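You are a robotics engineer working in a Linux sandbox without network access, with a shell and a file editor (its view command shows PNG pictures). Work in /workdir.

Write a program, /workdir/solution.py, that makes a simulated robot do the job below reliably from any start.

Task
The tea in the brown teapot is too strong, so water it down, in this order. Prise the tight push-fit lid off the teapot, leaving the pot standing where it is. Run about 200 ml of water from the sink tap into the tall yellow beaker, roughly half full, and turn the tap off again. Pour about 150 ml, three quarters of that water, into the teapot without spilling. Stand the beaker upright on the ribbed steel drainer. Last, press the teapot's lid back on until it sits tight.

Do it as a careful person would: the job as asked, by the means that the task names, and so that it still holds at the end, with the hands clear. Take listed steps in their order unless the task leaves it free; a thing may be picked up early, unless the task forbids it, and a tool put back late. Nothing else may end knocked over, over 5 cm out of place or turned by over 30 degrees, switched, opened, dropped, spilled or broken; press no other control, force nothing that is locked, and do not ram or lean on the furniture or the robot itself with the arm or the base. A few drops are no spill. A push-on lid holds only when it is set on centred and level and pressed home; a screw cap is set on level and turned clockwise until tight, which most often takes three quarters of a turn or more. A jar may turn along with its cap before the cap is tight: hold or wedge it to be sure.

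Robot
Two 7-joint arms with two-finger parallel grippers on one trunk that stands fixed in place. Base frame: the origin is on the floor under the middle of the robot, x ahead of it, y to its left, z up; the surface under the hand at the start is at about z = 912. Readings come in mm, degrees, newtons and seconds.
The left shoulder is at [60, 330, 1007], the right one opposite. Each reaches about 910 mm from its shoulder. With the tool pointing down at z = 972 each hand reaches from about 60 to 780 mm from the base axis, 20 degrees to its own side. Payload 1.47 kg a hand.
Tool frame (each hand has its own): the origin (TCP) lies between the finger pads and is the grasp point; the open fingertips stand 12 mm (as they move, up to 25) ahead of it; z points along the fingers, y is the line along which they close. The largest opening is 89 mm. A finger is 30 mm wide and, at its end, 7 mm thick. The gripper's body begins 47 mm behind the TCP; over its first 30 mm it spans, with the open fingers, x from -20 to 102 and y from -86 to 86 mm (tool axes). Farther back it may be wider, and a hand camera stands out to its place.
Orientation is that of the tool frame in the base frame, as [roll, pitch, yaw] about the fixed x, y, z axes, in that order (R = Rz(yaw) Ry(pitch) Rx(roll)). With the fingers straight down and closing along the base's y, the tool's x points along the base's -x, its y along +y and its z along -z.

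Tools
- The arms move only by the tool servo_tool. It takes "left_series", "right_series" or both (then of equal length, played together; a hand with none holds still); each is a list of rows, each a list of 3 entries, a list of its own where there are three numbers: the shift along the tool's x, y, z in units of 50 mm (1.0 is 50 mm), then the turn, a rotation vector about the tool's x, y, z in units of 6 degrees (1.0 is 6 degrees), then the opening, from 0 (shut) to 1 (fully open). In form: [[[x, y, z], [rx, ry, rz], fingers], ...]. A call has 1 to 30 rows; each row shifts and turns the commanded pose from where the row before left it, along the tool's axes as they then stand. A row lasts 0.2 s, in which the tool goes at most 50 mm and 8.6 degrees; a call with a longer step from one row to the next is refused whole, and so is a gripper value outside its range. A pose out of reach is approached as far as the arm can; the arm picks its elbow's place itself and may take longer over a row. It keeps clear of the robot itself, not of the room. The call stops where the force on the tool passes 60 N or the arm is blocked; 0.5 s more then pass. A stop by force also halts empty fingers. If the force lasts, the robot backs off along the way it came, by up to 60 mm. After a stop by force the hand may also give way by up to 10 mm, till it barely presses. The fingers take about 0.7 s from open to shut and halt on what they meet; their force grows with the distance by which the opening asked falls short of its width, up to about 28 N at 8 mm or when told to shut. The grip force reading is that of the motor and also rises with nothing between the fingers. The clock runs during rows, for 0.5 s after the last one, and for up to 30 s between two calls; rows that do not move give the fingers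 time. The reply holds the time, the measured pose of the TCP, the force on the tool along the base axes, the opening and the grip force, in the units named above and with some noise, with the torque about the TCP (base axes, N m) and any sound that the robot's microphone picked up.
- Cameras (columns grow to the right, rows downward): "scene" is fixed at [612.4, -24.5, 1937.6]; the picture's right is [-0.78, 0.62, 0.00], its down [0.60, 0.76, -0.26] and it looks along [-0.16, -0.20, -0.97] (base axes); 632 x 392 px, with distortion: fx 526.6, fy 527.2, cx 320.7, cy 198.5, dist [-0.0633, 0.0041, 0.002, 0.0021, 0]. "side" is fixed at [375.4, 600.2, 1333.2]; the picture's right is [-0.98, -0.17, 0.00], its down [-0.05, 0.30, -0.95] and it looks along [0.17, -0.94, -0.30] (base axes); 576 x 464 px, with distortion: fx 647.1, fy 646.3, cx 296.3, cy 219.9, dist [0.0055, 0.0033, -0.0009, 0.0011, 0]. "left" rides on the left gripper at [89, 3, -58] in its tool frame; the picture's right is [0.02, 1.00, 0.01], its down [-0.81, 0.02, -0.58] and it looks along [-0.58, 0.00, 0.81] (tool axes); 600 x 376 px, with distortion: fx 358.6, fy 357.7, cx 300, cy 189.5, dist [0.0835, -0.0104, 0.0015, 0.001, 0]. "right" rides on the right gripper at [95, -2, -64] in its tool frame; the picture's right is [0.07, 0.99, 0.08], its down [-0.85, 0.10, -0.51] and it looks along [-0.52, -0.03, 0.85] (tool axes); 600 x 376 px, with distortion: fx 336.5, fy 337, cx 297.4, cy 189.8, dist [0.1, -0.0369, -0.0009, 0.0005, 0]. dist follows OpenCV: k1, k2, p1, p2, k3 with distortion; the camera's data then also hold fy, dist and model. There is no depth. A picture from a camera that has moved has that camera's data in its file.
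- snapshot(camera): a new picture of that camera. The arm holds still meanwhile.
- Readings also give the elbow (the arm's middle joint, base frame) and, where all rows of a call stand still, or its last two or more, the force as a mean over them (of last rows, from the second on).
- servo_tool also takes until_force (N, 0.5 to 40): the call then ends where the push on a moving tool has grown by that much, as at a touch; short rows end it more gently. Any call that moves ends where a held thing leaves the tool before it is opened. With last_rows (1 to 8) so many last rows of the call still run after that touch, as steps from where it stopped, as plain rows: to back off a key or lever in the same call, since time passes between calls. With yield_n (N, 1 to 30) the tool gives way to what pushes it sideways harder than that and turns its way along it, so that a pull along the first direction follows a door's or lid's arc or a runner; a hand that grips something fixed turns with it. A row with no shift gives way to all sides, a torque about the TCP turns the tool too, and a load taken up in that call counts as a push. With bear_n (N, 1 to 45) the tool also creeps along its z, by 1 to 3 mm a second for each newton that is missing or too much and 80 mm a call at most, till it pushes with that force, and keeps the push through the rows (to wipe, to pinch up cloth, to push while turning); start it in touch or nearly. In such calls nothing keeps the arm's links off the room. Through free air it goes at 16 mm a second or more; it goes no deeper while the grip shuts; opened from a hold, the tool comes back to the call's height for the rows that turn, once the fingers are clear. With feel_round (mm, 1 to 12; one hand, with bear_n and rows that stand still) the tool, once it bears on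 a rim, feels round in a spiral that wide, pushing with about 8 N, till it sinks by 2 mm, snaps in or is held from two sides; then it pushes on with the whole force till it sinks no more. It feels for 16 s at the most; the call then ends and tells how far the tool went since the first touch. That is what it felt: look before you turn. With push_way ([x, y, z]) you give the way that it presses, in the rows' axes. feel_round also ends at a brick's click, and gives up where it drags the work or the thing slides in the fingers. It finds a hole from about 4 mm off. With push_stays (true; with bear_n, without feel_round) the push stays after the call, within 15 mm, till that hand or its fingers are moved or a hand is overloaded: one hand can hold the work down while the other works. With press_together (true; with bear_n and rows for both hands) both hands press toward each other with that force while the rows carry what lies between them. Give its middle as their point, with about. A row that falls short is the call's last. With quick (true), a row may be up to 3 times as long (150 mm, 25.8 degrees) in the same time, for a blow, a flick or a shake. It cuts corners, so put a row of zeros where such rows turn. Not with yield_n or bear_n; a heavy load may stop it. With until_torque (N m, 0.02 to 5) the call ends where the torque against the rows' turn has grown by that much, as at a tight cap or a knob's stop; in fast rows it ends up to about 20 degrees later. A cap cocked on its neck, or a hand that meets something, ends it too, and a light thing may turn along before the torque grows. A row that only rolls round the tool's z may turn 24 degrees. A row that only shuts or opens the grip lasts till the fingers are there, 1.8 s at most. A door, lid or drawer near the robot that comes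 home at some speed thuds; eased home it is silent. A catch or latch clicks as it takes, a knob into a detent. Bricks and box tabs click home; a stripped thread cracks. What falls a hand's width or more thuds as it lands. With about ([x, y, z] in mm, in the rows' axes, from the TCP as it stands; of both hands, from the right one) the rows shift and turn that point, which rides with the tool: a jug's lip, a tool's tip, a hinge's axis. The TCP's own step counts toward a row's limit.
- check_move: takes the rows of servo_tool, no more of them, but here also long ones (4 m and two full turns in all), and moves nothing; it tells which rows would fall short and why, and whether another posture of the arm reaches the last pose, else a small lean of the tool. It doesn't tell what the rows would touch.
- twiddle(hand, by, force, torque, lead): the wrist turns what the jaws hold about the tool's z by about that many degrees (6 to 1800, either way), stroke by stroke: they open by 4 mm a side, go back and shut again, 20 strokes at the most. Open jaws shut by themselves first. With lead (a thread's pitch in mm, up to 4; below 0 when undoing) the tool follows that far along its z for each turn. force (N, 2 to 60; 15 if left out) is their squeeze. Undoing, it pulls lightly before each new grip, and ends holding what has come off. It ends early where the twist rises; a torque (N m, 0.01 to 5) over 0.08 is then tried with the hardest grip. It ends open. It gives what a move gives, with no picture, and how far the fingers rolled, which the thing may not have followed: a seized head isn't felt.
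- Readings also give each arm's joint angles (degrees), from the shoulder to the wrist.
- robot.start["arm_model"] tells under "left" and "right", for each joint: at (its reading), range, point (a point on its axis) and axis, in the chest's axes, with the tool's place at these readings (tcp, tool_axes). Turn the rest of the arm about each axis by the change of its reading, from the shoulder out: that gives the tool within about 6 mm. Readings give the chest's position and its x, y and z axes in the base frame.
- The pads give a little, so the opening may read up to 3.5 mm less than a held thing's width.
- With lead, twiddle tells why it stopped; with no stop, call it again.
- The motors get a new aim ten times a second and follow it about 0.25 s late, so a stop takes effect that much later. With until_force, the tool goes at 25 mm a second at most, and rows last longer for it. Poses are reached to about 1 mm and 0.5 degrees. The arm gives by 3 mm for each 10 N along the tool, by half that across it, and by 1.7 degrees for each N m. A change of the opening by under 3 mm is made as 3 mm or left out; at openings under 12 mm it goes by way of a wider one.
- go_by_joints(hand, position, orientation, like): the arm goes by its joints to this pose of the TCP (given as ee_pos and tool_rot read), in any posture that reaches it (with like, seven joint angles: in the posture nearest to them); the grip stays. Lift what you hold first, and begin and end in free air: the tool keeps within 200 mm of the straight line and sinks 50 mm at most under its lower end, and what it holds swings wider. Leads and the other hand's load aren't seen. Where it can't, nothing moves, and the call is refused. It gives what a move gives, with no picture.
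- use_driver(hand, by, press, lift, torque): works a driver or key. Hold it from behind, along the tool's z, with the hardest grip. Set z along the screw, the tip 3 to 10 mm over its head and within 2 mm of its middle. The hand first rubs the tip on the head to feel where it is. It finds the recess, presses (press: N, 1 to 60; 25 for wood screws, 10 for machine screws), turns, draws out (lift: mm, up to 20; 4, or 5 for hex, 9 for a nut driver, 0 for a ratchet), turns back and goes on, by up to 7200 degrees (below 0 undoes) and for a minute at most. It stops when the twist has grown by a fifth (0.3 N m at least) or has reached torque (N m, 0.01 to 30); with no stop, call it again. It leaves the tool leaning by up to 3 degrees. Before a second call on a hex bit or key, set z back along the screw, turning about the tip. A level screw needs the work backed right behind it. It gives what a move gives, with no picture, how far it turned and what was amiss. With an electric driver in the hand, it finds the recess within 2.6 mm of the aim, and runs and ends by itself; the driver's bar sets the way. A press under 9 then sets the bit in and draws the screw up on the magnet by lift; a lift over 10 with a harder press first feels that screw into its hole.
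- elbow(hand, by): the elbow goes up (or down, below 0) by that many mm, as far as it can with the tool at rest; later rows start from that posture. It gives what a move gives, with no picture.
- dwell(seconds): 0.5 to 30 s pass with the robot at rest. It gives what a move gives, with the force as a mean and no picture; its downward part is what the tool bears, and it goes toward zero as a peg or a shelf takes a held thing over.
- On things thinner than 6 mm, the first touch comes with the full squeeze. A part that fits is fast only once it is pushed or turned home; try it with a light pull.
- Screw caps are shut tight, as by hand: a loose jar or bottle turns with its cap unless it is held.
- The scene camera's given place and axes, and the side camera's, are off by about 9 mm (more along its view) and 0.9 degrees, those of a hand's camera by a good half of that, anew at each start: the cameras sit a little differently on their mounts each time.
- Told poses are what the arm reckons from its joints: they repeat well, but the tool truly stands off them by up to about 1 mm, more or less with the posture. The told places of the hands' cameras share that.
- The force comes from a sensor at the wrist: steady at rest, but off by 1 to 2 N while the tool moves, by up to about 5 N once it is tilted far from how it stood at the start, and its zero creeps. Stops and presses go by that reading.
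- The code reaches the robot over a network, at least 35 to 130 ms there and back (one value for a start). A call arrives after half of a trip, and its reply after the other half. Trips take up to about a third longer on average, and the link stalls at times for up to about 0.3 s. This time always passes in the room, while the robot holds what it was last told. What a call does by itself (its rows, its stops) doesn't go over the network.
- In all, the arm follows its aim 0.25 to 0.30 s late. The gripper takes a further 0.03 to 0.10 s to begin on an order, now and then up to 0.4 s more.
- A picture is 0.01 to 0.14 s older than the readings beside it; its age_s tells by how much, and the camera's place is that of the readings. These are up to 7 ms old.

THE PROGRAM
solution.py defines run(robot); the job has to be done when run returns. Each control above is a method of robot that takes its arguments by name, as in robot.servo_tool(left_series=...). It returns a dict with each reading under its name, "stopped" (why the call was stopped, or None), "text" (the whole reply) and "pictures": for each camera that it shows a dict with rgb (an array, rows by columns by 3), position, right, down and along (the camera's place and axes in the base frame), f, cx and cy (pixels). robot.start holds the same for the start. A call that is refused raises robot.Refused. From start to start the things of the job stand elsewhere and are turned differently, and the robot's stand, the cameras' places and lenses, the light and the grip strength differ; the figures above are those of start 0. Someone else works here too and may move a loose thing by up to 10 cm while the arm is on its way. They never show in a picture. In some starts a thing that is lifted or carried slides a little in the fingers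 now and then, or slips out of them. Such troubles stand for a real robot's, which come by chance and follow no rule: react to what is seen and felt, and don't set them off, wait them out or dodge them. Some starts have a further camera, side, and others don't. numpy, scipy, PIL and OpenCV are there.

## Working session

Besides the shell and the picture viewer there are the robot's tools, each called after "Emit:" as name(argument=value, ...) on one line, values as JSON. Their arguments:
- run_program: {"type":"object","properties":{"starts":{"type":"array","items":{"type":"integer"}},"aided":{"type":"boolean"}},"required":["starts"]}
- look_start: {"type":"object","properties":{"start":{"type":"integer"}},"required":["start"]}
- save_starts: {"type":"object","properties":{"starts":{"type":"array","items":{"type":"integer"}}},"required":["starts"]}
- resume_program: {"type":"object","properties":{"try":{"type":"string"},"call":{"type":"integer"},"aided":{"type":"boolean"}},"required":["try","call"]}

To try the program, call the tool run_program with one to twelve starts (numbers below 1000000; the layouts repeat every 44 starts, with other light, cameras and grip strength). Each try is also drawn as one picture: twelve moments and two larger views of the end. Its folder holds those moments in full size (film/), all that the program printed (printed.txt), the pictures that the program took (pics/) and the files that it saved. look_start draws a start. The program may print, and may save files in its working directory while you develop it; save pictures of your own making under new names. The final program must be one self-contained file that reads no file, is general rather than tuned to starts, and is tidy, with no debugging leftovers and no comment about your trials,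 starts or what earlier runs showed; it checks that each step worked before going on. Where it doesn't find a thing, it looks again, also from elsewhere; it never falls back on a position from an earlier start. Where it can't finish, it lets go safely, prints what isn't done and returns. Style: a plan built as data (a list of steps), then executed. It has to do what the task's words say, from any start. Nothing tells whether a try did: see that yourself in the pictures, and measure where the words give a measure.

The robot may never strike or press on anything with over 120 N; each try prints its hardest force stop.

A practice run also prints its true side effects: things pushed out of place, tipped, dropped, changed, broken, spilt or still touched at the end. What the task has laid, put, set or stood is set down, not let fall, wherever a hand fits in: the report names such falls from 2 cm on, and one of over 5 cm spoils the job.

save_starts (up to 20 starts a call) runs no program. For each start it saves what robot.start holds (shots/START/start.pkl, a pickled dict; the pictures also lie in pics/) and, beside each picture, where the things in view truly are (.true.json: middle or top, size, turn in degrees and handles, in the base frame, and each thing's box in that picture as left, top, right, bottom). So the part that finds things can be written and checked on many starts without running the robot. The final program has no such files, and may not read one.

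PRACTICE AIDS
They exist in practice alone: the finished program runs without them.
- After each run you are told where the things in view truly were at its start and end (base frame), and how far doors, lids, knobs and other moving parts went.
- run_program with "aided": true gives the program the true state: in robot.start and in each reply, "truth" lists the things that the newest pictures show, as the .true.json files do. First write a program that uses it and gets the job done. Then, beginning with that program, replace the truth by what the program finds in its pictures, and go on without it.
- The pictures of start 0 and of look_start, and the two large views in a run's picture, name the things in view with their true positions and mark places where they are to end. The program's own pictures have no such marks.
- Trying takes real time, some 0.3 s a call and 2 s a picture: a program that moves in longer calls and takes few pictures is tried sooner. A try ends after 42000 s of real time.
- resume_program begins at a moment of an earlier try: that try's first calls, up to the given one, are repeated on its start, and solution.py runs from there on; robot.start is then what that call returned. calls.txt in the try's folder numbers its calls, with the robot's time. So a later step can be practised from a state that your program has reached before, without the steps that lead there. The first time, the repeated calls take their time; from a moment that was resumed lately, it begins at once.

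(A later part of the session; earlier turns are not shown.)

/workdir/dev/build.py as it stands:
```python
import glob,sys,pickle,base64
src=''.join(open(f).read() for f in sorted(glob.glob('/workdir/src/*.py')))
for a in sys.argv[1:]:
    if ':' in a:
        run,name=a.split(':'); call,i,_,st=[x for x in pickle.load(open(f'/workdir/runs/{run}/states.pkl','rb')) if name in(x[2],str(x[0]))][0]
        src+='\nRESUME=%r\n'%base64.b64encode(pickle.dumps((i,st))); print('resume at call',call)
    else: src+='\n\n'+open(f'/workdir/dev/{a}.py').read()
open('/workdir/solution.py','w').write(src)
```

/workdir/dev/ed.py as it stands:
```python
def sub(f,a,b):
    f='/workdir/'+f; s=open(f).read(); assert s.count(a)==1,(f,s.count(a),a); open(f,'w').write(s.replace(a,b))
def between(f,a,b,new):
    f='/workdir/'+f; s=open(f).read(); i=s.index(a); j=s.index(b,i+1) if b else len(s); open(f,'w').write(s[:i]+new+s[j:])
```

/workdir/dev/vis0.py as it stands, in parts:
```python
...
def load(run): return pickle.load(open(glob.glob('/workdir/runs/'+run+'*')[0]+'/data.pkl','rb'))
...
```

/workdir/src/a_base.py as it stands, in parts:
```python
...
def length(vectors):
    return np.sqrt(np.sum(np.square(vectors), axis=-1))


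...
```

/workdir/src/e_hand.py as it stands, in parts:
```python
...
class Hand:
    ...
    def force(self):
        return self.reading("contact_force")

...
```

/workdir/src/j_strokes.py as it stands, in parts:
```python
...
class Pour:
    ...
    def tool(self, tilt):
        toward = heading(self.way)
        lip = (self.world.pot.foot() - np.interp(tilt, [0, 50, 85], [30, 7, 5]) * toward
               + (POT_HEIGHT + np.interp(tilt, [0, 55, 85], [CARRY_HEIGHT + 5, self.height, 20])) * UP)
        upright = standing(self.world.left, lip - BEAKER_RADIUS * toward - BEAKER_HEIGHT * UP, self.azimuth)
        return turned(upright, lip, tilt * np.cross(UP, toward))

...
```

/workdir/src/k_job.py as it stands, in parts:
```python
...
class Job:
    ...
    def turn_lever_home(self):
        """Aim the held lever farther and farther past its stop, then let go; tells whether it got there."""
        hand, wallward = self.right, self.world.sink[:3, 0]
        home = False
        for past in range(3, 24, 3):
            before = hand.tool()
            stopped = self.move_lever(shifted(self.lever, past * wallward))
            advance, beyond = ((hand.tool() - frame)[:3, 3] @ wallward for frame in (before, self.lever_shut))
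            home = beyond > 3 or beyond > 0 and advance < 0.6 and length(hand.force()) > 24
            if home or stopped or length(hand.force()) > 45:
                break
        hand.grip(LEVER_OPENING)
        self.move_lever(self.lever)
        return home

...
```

Emit:
run_program(starts=[3103,3148,3193,3238,3283,3328,3373,3418,3463,3508,3553,3598])

```text
start 3103: the program ran to its end; ended at 250 s after 149 calls; force stops 0; side effects: none; picture: runs/038_start3103/film.png
truly, at the start (base frame, mm): teapot middle [571.0, -213.0, 964.0], turned 2.0 degrees; yellow beaker middle [555.0, -6.0, 965.0], turned 57.0 degrees; sink drainer top [554.0, -174.0, 903.0], turned -88.0 degrees; sink tap spout middle [702.0, 77.0, 1156.0], turned to -52.0 degrees (shut 0.0, open 60.0); teapot lid middle [573.0, -213.0, 1039.0], turned 2.0 degrees; dinner plate middle [566.0, -365.0, 1044.0], turned -88.0 degrees; dinner plate middle [568.0, -404.0, 1033.0], turned -88.0 degrees; steel side plate middle [569.0, -444.0, 1023.0], turned -88.0 degrees; dinner plate middle [571.0, -490.0, 1043.0], turned -88.0 degrees; washing up liquid bottle middle [757.0, 162.0, 1028.0], turned -38.0 degrees
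truly, at the end (base frame, mm): teapot middle [570.0, -213.0, 964.0], turned 2.0 degrees; yellow beaker middle [528.0, -32.0, 965.0], turned 48.0 degrees; sink drainer top [554.0, -174.0, 903.0], turned -88.0 degrees; dinner plate middle [566.0, -365.0, 1044.0], turned -88.0 degrees; dinner plate middle [568.0, -404.0, 1033.0], turned -88.0 degrees; steel side plate middle [569.0, -444.0, 1023.0], turned -88.0 degrees; dinner plate middle [571.0, -490.0, 1043.0], turned -88.0 degrees; teapot lid middle [572.0, -213.0, 1039.0], turned 32.0 degrees; sink tap spout middle [702.0, 77.0, 1156.0], turned to -52.0 degrees (shut 0.0, open 60.0)
truly, parts that move: sink tap spout turns from 0 (shut) to 60 (open) degrees: -52 at the start, -52 to -52 on the way, -52 at the end; sink tap lever turns from 0 (shut) to 40 (open) degrees: 0 at the start, 0 to 5.6 on the way, 0 at the end
Done: ran about 208 ml of water and poured about 151 ml.

start 3148: the program ran to its end; ended at 239 s after 143 calls; force stops 0; side effects: none; picture: runs/038_start3148/film.png
truly, at the start (base frame, mm): teapot middle [517.0, -207.0, 970.0], turned -1.0 degrees; yellow beaker middle [398.0, -63.0, 972.0], turned -63.0 degrees; sink drainer top [572.0, -216.0, 909.0], turned -91.0 degrees; teapot lid middle [519.0, -207.0, 1045.0], turned -1.0 degrees; sink tap spout middle [733.0, 27.0, 1162.0], turned to -52.0 degrees (shut 0.0, open 60.0)
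truly, at the end (base frame, mm): teapot middle [515.0, -206.0, 970.0], turned -1.0 degrees; yellow beaker middle [430.0, -73.0, 972.0], turned -37.0 degrees; sink drainer top [572.0, -216.0, 909.0], turned -91.0 degrees; dinner plate middle [573.0, -407.0, 1050.0], turned -91.0 degrees; teapot lid middle [517.0, -206.0, 1045.0], turned -1.0 degrees; dinner plate middle [573.0, -446.0, 1040.0], turned -91.0 degrees; steel side plate middle [572.0, -486.0, 1029.0], turned -91.0 degrees; dinner plate middle [571.0, -533.0, 1049.0], turned -91.0 degrees; red dish cloth middle [605.0, 594.0, 1020.0], its own corners [[520.0, 674.0, 1025.0], [543.0, 505.0, 1011.0], [675.0, 511.0, 1002.0], [654.0, 694.0, 1009.0]], 100% lying open
truly, parts that move: sink tap spout turns from 0 (shut) to 60 (open) degrees: -52 at the start, -52 to -52 on the way, -52 at the end; sink tap lever turns from 0 (shut) to 40 (open) degrees: 0 at the start, 0 to 6.5 on the way, 0 at the end
Done: ran about 194 ml of water and poured about 138 ml.

start 3193: the program ran to its end; ended at 241 s after 150 calls; force stops 0; side effects: none; picture: runs/038_start3193/film.png
truly, at the start (base frame, mm): teapot middle [611.0, -236.0, 960.0], turned 179.0 degrees; yellow beaker middle [596.0, -67.0, 962.0], turned -139.0 degrees; sink tap spout middle [768.0, 10.0, 1152.0], turned to -52.0 degrees (shut 0.0, open 60.0); teapot lid middle [609.0, -235.0, 1035.0], turned 179.0 degrees; washing up liquid bottle cap middle [831.0, 108.0, 1142.0], turned -68.0 degrees; dinner plate middle [594.0, -419.0, 1040.0], turned -93.0 degrees; dinner plate middle [592.0, -458.0, 1030.0], turned -93.0 degrees; hand wash bottle cap middle [846.0, 245.0, 1147.0], turned -131.0 degrees; washing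 up liquid bottle middle [831.0, 108.0, 1025.0], turned -68.0 degrees; steel side plate middle [590.0, -498.0, 1019.0], turned -93.0 degrees
truly, at the end (base frame, mm): teapot middle [611.0, -235.0, 960.0], turned 179.0 degrees; yellow beaker middle [683.0, -93.0, 962.0], turned -139.0 degrees; dinner plate middle [594.0, -419.0, 1040.0], turned -93.0 degrees; dinner plate middle [592.0, -458.0, 1030.0], turned -93.0 degrees; teapot lid middle [609.0, -235.0, 1035.0], turned -150.0 degrees; steel side plate middle [590.0, -498.0, 1019.0], turned -93.0 degrees; dinner plate middle [588.0, -544.0, 1039.0], turned -93.0 degrees; steel side plate middle [586.0, -578.0, 1003.0], turned -93.0 degrees
truly, parts that move: sink tap spout turns from 0 (shut) to 60 (open) degrees: -52 at the start, -52 to -52 on the way, -52 at the end; sink tap lever turns from 0 (shut) to 40 (open) degrees: 0 at the start, 0 to 7.5 on the way, 0 at the end
Done: ran about 204 ml of water and poured about 155 ml.

start 3238: the program ran to its end; ended at 297 s after 180 calls; force stops 0; side effects: none; picture: runs/038_start3238/film.png
truly, at the start (base frame, mm): teapot middle [432.0, -150.0, 977.0], turned 99.0 degrees; yellow beaker middle [578.0, -220.0, 978.0], turned 106.0 degrees; sink drainer top [558.0, -226.0, 916.0], turned -91.0 degrees; teapot lid middle [431.0, -147.0, 1052.0], turned 99.0 degrees; sink tap spout middle [720.0, 16.0, 1169.0], turned to -52.0 degrees (shut 0.0, open 60.0)
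truly, at the end (base frame, mm): teapot middle [432.0, -150.0, 977.0], turned 100.0 degrees; yellow beaker middle [683.0, -205.0, 978.0], turned -179.0 degrees; sink drainer top [558.0, -226.0, 916.0], turned -91.0 degrees; dinner plate middle [559.0, -417.0, 1057.0], turned -91.0 degrees; teapot lid middle [432.0, -148.0, 1052.0], turned 99.0 degrees; dinner plate middle [559.0, -457.0, 1046.0], turned -91.0 degrees; steel side plate middle [558.0, -497.0, 1036.0], turned -91.0 degrees; dinner plate middle [557.0, -543.0, 1056.0], turned -91.0 degrees; hand wash bottle cap middle [779.0, 298.0, 1164.0], turned -103.0 degrees; red dish cloth middle [593.0, 583.0, 1026.0], its own corners [[509.0, 663.0, 1031.0], [531.0, 494.0, 1018.0], [663.0, 500.0, 1009.0], [642.0, 683.0, 1016.0]], 100% lying open
truly, parts that move: sink tap spout turns from 0 (shut) to 60 (open) degrees: -52 at the start, -52 to -52 on the way, -52 at the end; sink tap lever turns from 0 (shut) to 40 (open) degrees: 0 at the start, 0 to 6.5 on the way, 0 at the end
run 200 ml of water into the beaker and turn the tap off: the beaker is not where it was
Done: ran about 194 ml of water and poured about 151 ml.

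start 3283: the program ran to its end; ended at 241 s after 147 calls; force stops 0; side effects: none; picture: runs/038_start3283/film.png
truly, at the start (base frame, mm): teapot middle [666.0, -113.0, 974.0], turned -2.0 degrees; yellow beaker middle [578.0, 60.0, 975.0], turned -120.0 degrees; sink drainer top [621.0, -107.0, 912.0], turned -86.0 degrees; dinner plate middle [640.0, -297.0, 1054.0], turned -86.0 degrees; teapot lid middle [668.0, -113.0, 1049.0], turned -2.0 degrees; sink tap spout middle [759.0, 150.0, 1166.0], turned to -52.0 degrees (shut 0.0, open 60.0); dinner plate middle [643.0, -337.0, 1043.0], turned -86.0 degrees; steel side plate middle [646.0, -376.0, 1033.0], turned -86.0 degrees; dinner plate middle [649.0, -422.0, 1053.0], turned -86.0 degrees
truly, at the end (base frame, mm): teapot middle [665.0, -112.0, 974.0], turned -2.0 degrees; yellow beaker middle [592.0, 29.0, 975.0], turned -100.0 degrees; sink drainer top [621.0, -107.0, 912.0], turned -86.0 degrees; dinner plate middle [640.0, -297.0, 1054.0], turned -86.0 degrees; dinner plate middle [643.0, -337.0, 1043.0], turned -86.0 degrees; dinner plate middle [649.0, -422.0, 1053.0], turned -86.0 degrees; steel side plate middle [646.0, -376.0, 1033.0], turned -86.0 degrees; steel side plate middle [652.0, -456.0, 1017.0], turned -86.0 degrees
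truly, parts that move: sink tap spout turns from 0 (shut) to 60 (open) degrees: -52 at the start, -52 to -52 on the way, -52 at the end; sink tap lever turns from 0 (shut) to 40 (open) degrees: 0 at the start, 0 to 5.8 on the way, -0 at the end
run 200 ml of water into the beaker and turn the tap off: the beaker is not where it was
Done: ran about 202 ml of water and poured about 148 ml.

start 3328: the program ran to its end; ended at 229 s after 147 calls; force stops 0; side effects: none; picture: runs/038_start3328/film.png
truly, at the start (base frame, mm): teapot middle [498.0, -297.0, 971.0], turned -5.0 degrees; yellow beaker middle [477.0, -70.0, 972.0], turned 138.0 degrees; sink drainer top [599.0, -263.0, 910.0], turned -95.0 degrees; teapot lid middle [501.0, -297.0, 1046.0], turned -5.0 degrees; dinner plate middle [586.0, -454.0, 1051.0], turned -95.0 degrees; dinner plate middle [583.0, -494.0, 1040.0], turned -95.0 degrees; steel side plate middle [579.0, -533.0, 1030.0], turned -95.0 degrees
truly, at the end (base frame, mm): teapot middle [496.0, -296.0, 971.0], turned -5.0 degrees; yellow beaker middle [468.0, -109.0, 972.0], turned 145.0 degrees; sink drainer top [599.0, -263.0, 910.0], turned -95.0 degrees; teapot lid middle [499.0, -297.0, 1046.0], turned -6.0 degrees; dinner plate middle [586.0, -454.0, 1051.0], turned -95.0 degrees; dinner plate middle [583.0, -494.0, 1040.0], turned -95.0 degrees; steel side plate middle [579.0, -533.0, 1030.0], turned -95.0 degrees; dinner plate middle [575.0, -580.0, 1050.0], turned -95.0 degrees; steel side plate middle [572.0, -613.0, 1014.0], turned -95.0 degrees
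truly, parts that move: sink tap spout turns from 0 (shut) to 60 (open) degrees: -52 at the start, -52 to -52 on the way, -52 at the end; sink tap lever turns from 0 (shut) to 40 (open) degrees: 0 at the start, 0 to 6.7 on the way, 0 at the end
Done: ran about 201 ml of water and poured about 141 ml.

start 3373: the program ran to its end; ended at 281 s after 160 calls; force stops 0; side effects: none; picture: runs/038_start3373/film.png
truly, at the start (base frame, mm): teapot middle [464.0, -63.0, 978.0], turned 92.0 degrees; yellow beaker middle [644.0, -221.0, 979.0], turned 158.0 degrees; sink drainer top [625.0, -157.0, 917.0], turned -92.0 degrees; teapot lid middle [464.0, -61.0, 1053.0], turned 92.0 degrees; dinner plate middle [624.0, -348.0, 1058.0], turned -92.0 degrees; dinner plate middle [623.0, -388.0, 1048.0], turned -92.0 degrees; sink tap spout middle [788.0, 84.0, 1170.0], turned to -52.0 degrees (shut 0.0, open 60.0); steel side plate middle [622.0, -428.0, 1037.0], turned -92.0 degrees; dinner plate middle [621.0, -474.0, 1057.0], turned -92.0 degrees
truly, at the end (base frame, mm): teapot middle [464.0, -63.0, 978.0], turned 92.0 degrees; yellow beaker middle [704.0, -17.0, 979.0], turned -169.0 degrees; sink drainer top [625.0, -157.0, 917.0], turned -92.0 degrees; dinner plate middle [624.0, -348.0, 1058.0], turned -92.0 degrees; dinner plate middle [623.0, -388.0, 1048.0], turned -92.0 degrees; dinner plate middle [621.0, -474.0, 1057.0], turned -92.0 degrees; steel side plate middle [622.0, -428.0, 1037.0], turned -92.0 degrees; teapot lid middle [464.0, -60.0, 1053.0], turned 152.0 degrees
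truly, parts that move: sink tap spout turns from 0 (shut) to 60 (open) degrees: -52 at the start, -52 to -52 on the way, -52 at the end; sink tap lever turns from 0 (shut) to 40 (open) degrees: 0 at the start, 0 to 5.4 on the way, 1.2 at the end
Done: ran about 204 ml of water and poured about 159 ml.

start 3418: the program ran to its end; ended at 253 s after 155 calls; force stops 0; side effects: none; picture: runs/038_start3418/film.png
truly, at the start (base frame, mm): teapot middle [681.0, -139.0, 972.0], turned -164.0 degrees; yellow beaker middle [510.0, 16.0, 974.0], turned 146.0 degrees; sink drainer top [655.0, -149.0, 911.0], turned -86.0 degrees; sink tap spout middle [796.0, 106.0, 1164.0], turned to -52.0 degrees (shut 0.0, open 60.0)
truly, at the end (base frame, mm): teapot middle [681.0, -139.0, 972.0], turned -164.0 degrees; yellow beaker middle [576.0, -15.0, 974.0], turned 158.0 degrees; sink drainer top [655.0, -149.0, 911.0], turned -86.0 degrees; dinner plate middle [672.0, -339.0, 1052.0], turned -87.0 degrees; dinner plate middle [675.0, -379.0, 1042.0], turned -86.0 degrees; steel side plate middle [677.0, -419.0, 1031.0], turned -86.0 degrees; dinner plate middle [680.0, -465.0, 1051.0], turned -86.0 degrees
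truly, parts that move: sink tap spout turns from 0 (shut) to 60 (open) degrees: -52 at the start, -52 to -52 on the way, -52 at the end; sink tap lever turns from 0 (shut) to 40 (open) degrees: 0 at the start, 0 to 6.7 on the way, -0 at the end
run 200 ml of water into the beaker and turn the tap off: the beaker is not where it was
Done: ran about 192 ml of water and poured about 141 ml.

start 3463: the program ran to its end; ended at 294 s after 176 calls; force stops 0; side effects: none; picture: runs/038_start3463/film.png
truly, at the start (base frame, mm): teapot middle [635.0, -232.0, 978.0], turned -2.0 degrees; yellow beaker middle [525.0, -65.0, 979.0], turned -131.0 degrees; sink tap spout middle [789.0, 2.0, 1170.0], turned to -52.0 degrees (shut 0.0, open 60.0); teapot lid middle [638.0, -232.0, 1053.0], turned -2.0 degrees; washing up liquid bottle cap middle [842.0, 114.0, 1159.0], turned -41.0 degrees
truly, at the end (base frame, mm): teapot middle [636.0, -232.0, 978.0], turned -2.0 degrees; yellow beaker middle [509.0, -96.0, 979.0], turned 178.0 degrees; dinner plate middle [625.0, -430.0, 1058.0], turned -92.0 degrees; dinner plate middle [624.0, -470.0, 1047.0], turned -92.0 degrees; teapot lid middle [638.0, -232.0, 1053.0], turned 3.0 degrees; steel side plate middle [623.0, -510.0, 1037.0], turned -92.0 degrees; dinner plate middle [621.0, -556.0, 1057.0], turned -92.0 degrees
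truly, parts that move: sink tap spout turns from 0 (shut) to 60 (open) degrees: -52 at the start, -52 to -52 on the way, -52 at the end; sink tap lever turns from 0 (shut) to 40 (open) degrees: 0 at the start, 0 to 4.8 on the way, -0 at the end
prise the lid off the teapot: the lid slipped out of the fingers
Done: ran about 205 ml of water and poured about 150 ml.

start 3508: the program ran to its end; ended at 243 s after 143 calls; force stops 0; side effects: none; picture: runs/038_start3508/film.png
truly, at the start (base frame, mm): teapot middle [553.0, -243.0, 979.0], turned -4.0 degrees; yellow beaker middle [467.0, -67.0, 980.0], turned -8.0 degrees; sink drainer top [601.0, -226.0, 918.0], turned -94.0 degrees; sink tap spout middle [773.0, 8.0, 1171.0], turned to -52.0 degrees (shut 0.0, open 60.0); teapot lid middle [556.0, -243.0, 1054.0], turned -4.0 degrees
truly, at the end (base frame, mm): teapot middle [553.0, -243.0, 979.0], turned -4.0 degrees; yellow beaker middle [467.0, -81.0, 980.0], turned 6.0 degrees; sink drainer top [601.0, -226.0, 918.0], turned -94.0 degrees; teapot lid middle [555.0, -243.0, 1054.0], turned -5.0 degrees; dinner plate middle [593.0, -417.0, 1059.0], turned -94.0 degrees; dinner plate middle [591.0, -457.0, 1049.0], turned -94.0 degrees; steel side plate middle [588.0, -497.0, 1038.0], turned -94.0 degrees; dinner plate middle [585.0, -543.0, 1058.0], turned -94.0 degrees
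truly, parts that move: sink tap spout turns from 0 (shut) to 60 (open) degrees: -52 at the start, -52 to -52 on the way, -52 at the end; sink tap lever turns from 0 (shut) to 40 (open) degrees: 0 at the start, 0 to 5.7 on the way, 0 at the end
Done: ran about 195 ml of water and poured about 143 ml.

start 3553: the program ran to its end; ended at 256 s after 153 calls; force stops 0; side effects: none; picture: runs/038_start3553/film.png
truly, at the start (base frame, mm): teapot middle [444.0, -188.0, 978.0], turned -3.0 degrees; yellow beaker middle [544.0, -26.0, 979.0], turned 82.0 degrees; sink drainer top [581.0, -202.0, 917.0], turned -93.0 degrees; teapot lid middle [446.0, -188.0, 1053.0], turned -3.0 degrees; sink tap spout middle [748.0, 37.0, 1170.0], turned to -52.0 degrees (shut 0.0, open 60.0)
truly, at the end (base frame, mm): teapot middle [444.0, -187.0, 978.0], turned -3.0 degrees; yellow beaker middle [515.0, -59.0, 979.0], turned 87.0 degrees; sink drainer top [581.0, -202.0, 917.0], turned -93.0 degrees; teapot lid middle [446.0, -187.0, 1053.0], turned -62.0 degrees; dinner plate middle [577.0, -393.0, 1058.0], turned -93.0 degrees; dinner plate middle [575.0, -433.0, 1047.0], turned -92.0 degrees; steel side plate middle [574.0, -472.0, 1037.0], turned -93.0 degrees; dinner plate middle [571.0, -519.0, 1057.0], turned -93.0 degrees
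truly, parts that move: sink tap spout turns from 0 (shut) to 60 (open) degrees: -52 at the start, -52 to -52 on the way, -52 at the end; sink tap lever turns from 0 (shut) to 40 (open) degrees: 0 at the start, 0 to 5.3 on the way, 0 at the end
Done: ran about 204 ml of water and poured about 160 ml.

start 3598: the program ran to its end; ended at 236 s after 143 calls; force stops 0; side effects: none; picture: runs/038_start3598/film.png
truly, at the start (base frame, mm): teapot middle [598.0, -207.0, 961.0], turned 176.0 degrees; yellow beaker middle [398.0, -168.0, 963.0], turned -23.0 degrees; teapot lid middle [596.0, -207.0, 1036.0], turned 176.0 degrees; dinner plate middle [586.0, -402.0, 1041.0], turned -90.0 degrees; sink tap spout middle [739.0, 35.0, 1153.0], turned to -52.0 degrees (shut 0.0, open 60.0); dinner plate middle [586.0, -441.0, 1031.0], turned -90.0 degrees
truly, at the end (base frame, mm): teapot middle [599.0, -211.0, 961.0], turned 176.0 degrees; yellow beaker middle [687.0, -71.0, 963.0], turned 25.0 degrees; dinner plate middle [586.0, -402.0, 1041.0], turned -90.0 degrees; dinner plate middle [586.0, -441.0, 1031.0], turned -90.0 degrees; teapot lid middle [596.0, -210.0, 1036.0], turned 179.0 degrees; steel side plate middle [586.0, -481.0, 1020.0], turned -90.0 degrees; dinner plate middle [586.0, -528.0, 1040.0], turned -90.0 degrees; red dish cloth middle [601.0, 599.0, 1011.0], its own corners [[515.0, 678.0, 1016.0], [541.0, 509.0, 1002.0], [673.0, 518.0, 993.0], [649.0, 700.0, 1000.0]], 100% lying open
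truly, parts that move: sink tap spout turns from 0 (shut) to 60 (open) degrees: -52 at the start, -52 to -52 on the way, -52 at the end; sink tap lever turns from 0 (shut) to 40 (open) degrees: 0 at the start, 0 to 6.6 on the way, 0 at the end
Done: ran about 195 ml of water and poured about 145 ml.
```

```bash
cd /workdir && ls runs/038_start3373; sed -n 80,116p runs/038_start3373/calls.txt | cut -c1-210; grep -n "lever" -A22 src/j_strokes.py | sed -n 1,50p; cat dev/lever2.py
```

```text
calls.txt
film
film.png
pics
printed.txt
solution.py
80 143.5 s dwell
81 143.6 s snapshot
82 145.9 s dwell
83 145.9 s snapshot
84 147.2 s dwell
85 147.3 s snapshot
86 148.5 s servo_tool
87 149.3 s servo_tool
88 150.1 s servo_tool
89 151.0 s servo_tool
90 151.8 s servo_tool
91 154.1 s servo_tool
92 155.1 s servo_tool
93 156.7 s dwell
94 156.8 s snapshot
95 167.4 s dwell
96 169.0 s dwell
97 169.2 s snapshot
98 171.2 s servo_tool
99 172.9 s servo_tool
100 175.5 s servo_tool
101 175.6 s snapshot
102 177.9 s servo_tool
103 181.5 s servo_tool
104 186.8 s servo_tool
105 189.1 s go_by_joints
106 191.1 s go_by_joints
107 191.2 s snapshot
108 191.3 s snapshot
109 194.7 s servo_tool
110 194.8 s snapshot
111 194.9 s snapshot
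112 197.4 s servo_tool
113 197.6 s snapshot
114 197.8 s snapshot
115 202.7 s servo_tool
116 204.5 s dwell
101:def lever_turned(world, frame, angle):
102-    return turned(frame, carry(world.sink, LEVER_PIVOT), -angle * world.sink[:3, 1])
103-
104-
105:def lever_grasp(world, azimuth, pitch):
106-    return backed(pose(carry(world.sink, LEVER_HANDLE), aim(azimuth_of(world.sink[:3, 0]) + azimuth, pitch)), 8)
107-
108-
109:def lever_strokes(world):
110:    """Onto the tap's lever and along its swing. The note is (azimuth, pitch).
111-
112:    From the side the pads drive a stiff lever by their faces, where from the front it would slip.
113-    """
114-    strokes = []
115-    for note in itertools.product(range(0, 70, 6), (20, 30, 38, 44)):
116:        grasp = lever_grasp(world, *note)
117:        frames = [raised(backed(grasp, 90), 40), backed(grasp, 60), grasp, lever_turned(world, grasp, 11)]
118-        strokes.append(Stroke(frames, ((note[0] - 70) / 15) ** 2 + abs(note[1] - 30) / 30, note))
119-    return strokes
120-
121-
122-@dataclass
123-class Pour:
124-    """A way to tip the beaker over the pot: the tool's azimuth, the water's, and the lip's height."""
125-    world: World
126-    azimuth: float
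127-    way: float
128-    height: float
129-
130-    def tool(self, tilt):
131-        toward = heading(self.way)
132-        lip = (self.world.pot.foot() - np.interp(tilt, [0, 50, 85], [30, 7, 5]) * toward
133-               + (POT_HEIGHT + np.interp(tilt, [0, 55, 85], [CARRY_HEIGHT + 5, self.height, 20])) * UP)
134-        upright = standing(self.world.left, lip - BEAKER_RADIUS * toward - BEAKER_HEIGHT * UP, self.azimuth)
135-        return turned(upright, lip, tilt * np.cross(UP, toward))
136-
137-    def frames(self, start, end):
138-        return [self.tool(tilt) for tilt in np.linspace(start, end, int(abs(end - start) / 6) + 2)]
139-
import pickle,glob,sys,numpy as np
for d in sorted(glob.glob(f'/workdir/runs/{sys.argv[1]}_*/log.pkl')):
    out=[]; p0=None
    for i,(n,k,r,w) in enumerate(pickle.load(open(d,'rb'))):
        if n=='servo_tool' and 'run_water' in w and 'face_lever' not in w:
            T={t['name']:t for t in r.get('truth') or []}.get('sink tap lever',{}); p=np.array(r['right_ee_pos']); p0=p if p0 is None else p0; F=r['right_contact_force']
            out.append(f"{(p-p0)[0]:.1f}/{np.sign(F[0])*np.linalg.norm(F):.0f}N/{T.get('now')}°" if 8<r['right_grip_width']<20 else f"o{T.get('now')}")
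    print(d.split('/')[-2][9:],' '.join(out[1:11]))
```

```bash
cd /workdir && cp solution.py /tmp/clean_038.py && python dev/build.py debug
```

```text
(no output)
```

Emit:
run_program(starts=[3373], aided=true)

```text
start 3373: the program ran to its end; ended at 285 s after 160 calls; force stops 0; side effects: none; picture: runs/039_start3373/film.png
truly, at the start (base frame, mm): teapot middle [464.0, -63.0, 978.0], turned 92.0 degrees; yellow beaker middle [644.0, -221.0, 979.0], turned 158.0 degrees; sink drainer top [625.0, -157.0, 917.0], turned -92.0 degrees; teapot lid middle [464.0, -61.0, 1053.0], turned 92.0 degrees; dinner plate middle [624.0, -348.0, 1058.0], turned -92.0 degrees; dinner plate middle [623.0, -388.0, 1048.0], turned -92.0 degrees; sink tap spout middle [788.0, 84.0, 1170.0], turned to -52.0 degrees (shut 0.0, open 60.0); steel side plate middle [622.0, -428.0, 1037.0], turned -92.0 degrees; dinner plate middle [621.0, -474.0, 1057.0], turned -92.0 degrees
truly, at the end (base frame, mm): teapot middle [463.0, -62.0, 978.0], turned 92.0 degrees; yellow beaker middle [704.0, -19.0, 979.0], turned -170.0 degrees; sink drainer top [625.0, -157.0, 917.0], turned -92.0 degrees; dinner plate middle [624.0, -348.0, 1058.0], turned -92.0 degrees; dinner plate middle [623.0, -388.0, 1048.0], turned -92.0 degrees; dinner plate middle [621.0, -474.0, 1057.0], turned -92.0 degrees; steel side plate middle [622.0, -428.0, 1037.0], turned -92.0 degrees; teapot lid middle [463.0, -60.0, 1053.0], turned 152.0 degrees
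truly, parts that move: sink tap spout turns from 0 (shut) to 60 (open) degrees: -52 at the start, -52 to -52 on the way, -52 at the end; sink tap lever turns from 0 (shut) to 40 (open) degrees: 0 at the start, 0 to 5.1 on the way, 1.1 at the end
```

```bash
cd /workdir && grep -n "reach 6[0-9] right\|reach 7[0-9] right" runs/039_start3373/trace.txt; cat > dev/lever3.py <<'E'
import pickle,glob,sys,numpy as np
np.set_printoptions(precision=1,suppress=True,linewidth=200)
for d in sorted(glob.glob(f'/workdir/runs/{sys.argv[1]}*/log.pkl')):
    p0=None; print(d.split('/')[-2])
    for i,(n,k,r,w) in enumerate(pickle.load(open(d,'rb'))):
        if n=='servo_tool' and ('run_water' in w or 'shut_tap' in w) and 'face_lever' not in w:
            T={t['name']:t for t in r.get('truth') or []}.get('sink tap lever',{}); p=np.array(r['right_ee_pos']); p0=p if p0 is None else p0
            print(i,w[-1][:14],p-p0,np.array(r['right_tool_rot']),np.array(r['right_contact_force']),np.array(r['right_ft_torque']),r['right_grip_width'],T.get('now'),(r['stopped'] or '')[:20])
E
python dev/lever3.py 039; python dev/lever2.py 036 | cut -c1-170
```

```text
039_start3373
61 run_water [0. 0. 0.] [180.  -60.1  46. ] [-0.1  0.1  0.2] [-0.  0. -0.] 36.0 0.0 
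62 run_water [ 0.3 -0.8 -0.3] [-176.6  -60.1   43.1] [ 3.6 -0.1  1. ] [0.6 0.7 0. ] 11.6 0.1 
64 move_lever [-5.4 -0.4 -1. ] [174.3 -63.4  50.9] [13.3  1.4  1.1] [0.5 0.7 0.1] 12.7 3.5 
86 move_lever [-4.5 -0.4  0. ] [-179.9  -59.3   46.3] [-23.   -6.9   1.3] [-0.3  0.3  0.2] 11.2 3.6 
87 move_lever [-2.3  0.9  0. ] [-179.3  -59.3   45.9] [-25.2  -5.9   0.9] [-0.2  0.3  0.1] 11.2 3.0 
88 move_lever [-0.1  2.3 -0.2] [-178.8  -59.3   45.8] [-26.3  -4.2   0.8] [-0.1  0.4  0.1] 11.2 2.6 
89 move_lever [ 2.   4.  -0.3] [-178.4  -59.2   45.6] [-27.7  -3.4   0.9] [-0.1  0.5  0.1] 11.2 2.0 
90 move_lever [4.8 5.6 0. ] [-177.5  -59.3   44.9] [-27.7  -3.1   1.2] [0.2 0.6 0.1] 11.2 1.1 
91 turn_lever_hom [5.  5.7 0. ] [-177.   -59.3   44.4] [0.1 0.1 0.3] [-0.  0.  0.] 35.6 1.1 
92 move_lever [-0.5 -0.3 -0.3] [-179.4  -60.1   45.6] [ 0.2 -0.1  0.3] [-0.   0.1  0. ] 35.6 1.1 
98 shut_tap [-55.4 -55.6  83.8] [179.7 -59.9  46.3] [ 0.1 -0.2  0.2] [-0.  0.  0.] 35.6 1.1 
1012 -1.1/-3N/0.1° -9.0/3N/5.1° -2.7/-14N/1.2° -1.3/-19N/0.4° -0.7/-26N/-0.0° -0.6/-38N/-0.0° o0.0 o0.0 o0.0
1057 0.2/2N/0.2° -8.4/2N/5.6° -1.5/-17N/1.7° -0.3/-21N/0.9° 1.0/-26N/-0.0° 1.0/-35N/-0.0° o-0.0 o-0.0 o-0.0
1102 0.9/3N/0.0° -4.2/15N/3.1° -7.3/15N/4.7° -5.5/-29N/3.5° -4.6/-34N/3.0° -3.1/-38N/2.1° -1.7/-42N/1.2° 0.2/-45N/-0.0° 1.5/-49N/-0.0° o-0.0
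1147 0.0/3N/0.0° -6.1/13N/3.9° -2.4/-20N/3.3° -1.7/-25N/2.9° -0.4/-28N/2.0° 0.9/-34N/1.3° 2.3/-38N/0.4° 2.9/-49N/-0.0° o-0.0 o-0.0
1193 -0.2/-1N/0.3° -8.2/0N/5.5° -1.2/-14N/1.2° 0.5/-17N/0.0° 0.7/-37N/-0.0° o0.0 o0.0 o0.0
1238 -0.7/-3N/0.4° -8.4/-2N/5.4° -0.7/-12N/0.8° 0.5/-16N/0.0° 0.6/-31N/-0.0° o-0.0 o-0.0 o-0.0
1283 0.4/4N/0.1° -6.2/13N/4.0° -3.6/-26N/3.4° -2.4/-31N/2.8° -1.3/-35N/2.0° -0.1/-40N/1.1° 1.7/-44N/-0.0° 1.9/-53N/-0.0° o-0.0 o-0.0
1328 0.5/4N/0.1° -5.4/11N/3.7° -3.1/-20N/2.6° -1.5/-23N/1.9° 0.6/-24N/0.9° 2.3/-25N/0.3° 4.8/-28N/-0.0° o0.0 o0.0 o0.0
1374 -0.3/-5N/0.0° -4.3/11N/2.1° -6.8/12N/3.6° -4.1/-27N/2.5° -2.4/-32N/1.4° -0.8/-35N/0.4° 0.5/-38N/-0.0° 2.1/-41N/-0.0° 3.9/-43N/-0.0° o0.0
1420 -1.1/-3N/0.7° -9.3/-3N/5.8° -0.9/-12N/0.8° 0.2/-16N/0.1° 0.5/-25N/-0.0° o-0.0 o-0.0 o-0.0
1465 -1.0/-3N/0.2° -9.5/5N/5.4° -2.1/-12N/1.1° -0.3/-14N/0.0° -0.2/-26N/-0.0° o0.0 o0.0 o0.0
1510 -1.9/-4N/0.2° -9.1/-4N/4.9° -1.3/-14N/-0.0° -1.2/-26N/-0.0° o0.0 o0.0 o0.0
```

```bash
cd /workdir && cat > dev/lever4.py <<'E'
import pickle,glob,sys,numpy as np
from scipy.spatial.transform import Rotation as Ro
for pat in sys.argv[1:]:
  for d in sorted(glob.glob(f'/workdir/runs/{pat}*/log.pkl')):
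    out=[]; p0=None
    for i,(n,k,r,w) in enumerate(pickle.load(open(d,'rb'))):
        if n=='servo_tool' and ('run_water' in w) and 'face_lever' not in w and 8<r['right_grip_width']<20:
            T={t['name']:t for t in r.get('truth') or []}.get('sink tap lever',{}); R=Ro.from_euler('xyz',r['right_tool_rot'],degrees=True).as_matrix(); p=np.array(r['right_ee_pos'])
            if p0 is None: p0=p; az=np.degrees(np.arctan2(R[1,2],R[0,2])); out.append(f"az{az:.0f} {T.get('now')}°|")
            if 'turn_lever_home' in w:
                y=R[:,1]; out.append(f"{(p-p0)@y/y[0]:.1f}/{np.linalg.norm(r['right_contact_force']):.0f}"+(f"/{abs(T['now'])}°" if T else ''))
    print(d.split('/')[-2][9:],' '.join(out))
E
python dev/lever4.py 036 039 037
```

```text
1012 az47 0.1°| -2.0/14/1.2° -0.6/19/0.4° 0.4/26/0.0° 0.5/38/0.0°
1057 az43 0.2°| -2.2/17/1.7° -0.8/21/0.9° 0.8/26/0.0° 0.8/35/0.0°
1102 az50 0.0°| -5.1/29/3.5° -4.2/34/3.0° -2.7/38/2.1° -1.2/42/1.2° 0.9/45/0.0° 0.8/49/0.0°
1147 az61 0.0°| -4.3/20/3.3° -3.5/25/2.9° -2.3/28/2.0° -1.1/34/1.3° 0.1/38/0.4° 0.8/49/0.0°
1193 az43 0.3°| -1.2/14/1.2° 0.1/17/0.0° 0.3/37/0.0°
1238 az53 0.4°| -0.3/12/0.8° 0.9/16/0.0° 1.0/31/0.0°
1283 az54 0.1°| -4.8/26/3.4° -3.5/31/2.8° -2.6/35/2.0° -1.5/40/1.1° 0.5/44/0.0° 0.7/53/0.0°
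1328 az59 0.1°| -3.4/20/2.6° -1.9/23/1.9° -1.0/24/0.9° -0.1/25/0.3° 0.7/28/0.0°
1374 az56 0.0°| -3.5/27/2.5° -1.7/32/1.4° -0.2/35/0.4° 0.4/38/0.0° 0.4/41/0.0° 0.3/43/0.0°
1420 az53 0.7°| -0.2/12/0.8° 0.9/16/0.1° 1.3/25/0.0°
1465 az52 0.2°| -1.5/12/1.1° 0.2/14/0.0° 0.4/26/0.0°
1510 az50 0.2°| 0.8/14/0.0° 0.9/26/0.0°
3373 az47 0.1°| -5.2/24/3.6° -4.2/26/3.0° -3.3/27/2.6° -2.8/28/2.0° -1.5/28/1.1°
2026 az52 None°| -0.4/12 1.0/16 1.0/25
2072 az53 None°| -2.4/16 -0.3/18 0.6/21 0.8/24
2121 az48 None°| -2.9/29 -1.8/35 -0.4/39 0.2/46
2167 az56 None°| 0.4/9 2.0/15 2.1/25
2215 az38 None°| -2.6/13 -1.0/18 0.4/22 0.9/44 1.1/49
2260 az50 None°| -1.0/15 0.4/21 0.5/32
2305 az54 None°| -2.4/17 -0.6/20 0.7/26 0.7/32
2350 az47 None°| 0.4/9 1.4/13 2.2/21 2.3/28
2395 az57 None°| -0.7/11 0.7/14 1.3/24 1.3/31
2440 az55 None°| -0.6/14 0.9/21 1.0/31
2485 az46 None°| -1.5/13 -0.4/17 0.8/21 1.2/30
2530 az47 None°| -1.5/12 -0.2/16 1.3/22 1.3/33
```

```bash
cd /workdir && cat /tmp/m0.txt /tmp/m1.txt | grep -o "face_lever\[[0-9]*" | sort | uniq -c; PYTHONPATH=dev python - <<'E'
from ed import sub
sub('src/k_job.py','''        """Aim the held lever farther and farther past its stop, then let go; tells whether it got there."""
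''','''        """Aim the held lever farther and farther past its stop, then let go; tells whether it got there.

        Its travel is told from the hand's across the pads, since along them it may slide.
        """
''')
sub('src/k_job.py','''            advance, beyond = ((hand.tool() - frame)[:3, 3] @ wallward for frame in (before, self.lever_shut))
            home = beyond > 3 or beyond > 0 and advance < 0.6 and length(hand.force()) > 24
''','''            across = hand.tool()[:3, 1] / (hand.tool()[:3, 1] @ wallward)
            advance, beyond = ((hand.tool() - frame)[:3, 3] @ across for frame in (before, self.lever_shut))
            home = beyond > 0 and advance < 0.4
''')
sub('src/j_strokes.py','range(0, 70, 6), (20','range(12, 70, 6), (20')
E
python dev/build.py debug; python dev/build.py debug 039_start3373:run_water
```

```text
      1 face_lever[36
      2 face_lever[42
     10 face_lever[48
     29 face_lever[54
      2 face_lever[60
resume at call 55
```

```bash
cd /workdir && python dev/build.py debug && tail -5 solution.py | cut -c1-160
```

```text
    try: _run(rec)
    except Exception: traceback.print_exc(file=sys.stdout)
    finally:
        pickle.dump(states, open('states.pkl', 'wb'))
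        if getattr(robot, 'replay', False) is not True: pickle.dump([(n, k, r if isinstance(r, str) else dict(r, pictures={c: dict(p, rgb=None) for c, p in (r.g
```

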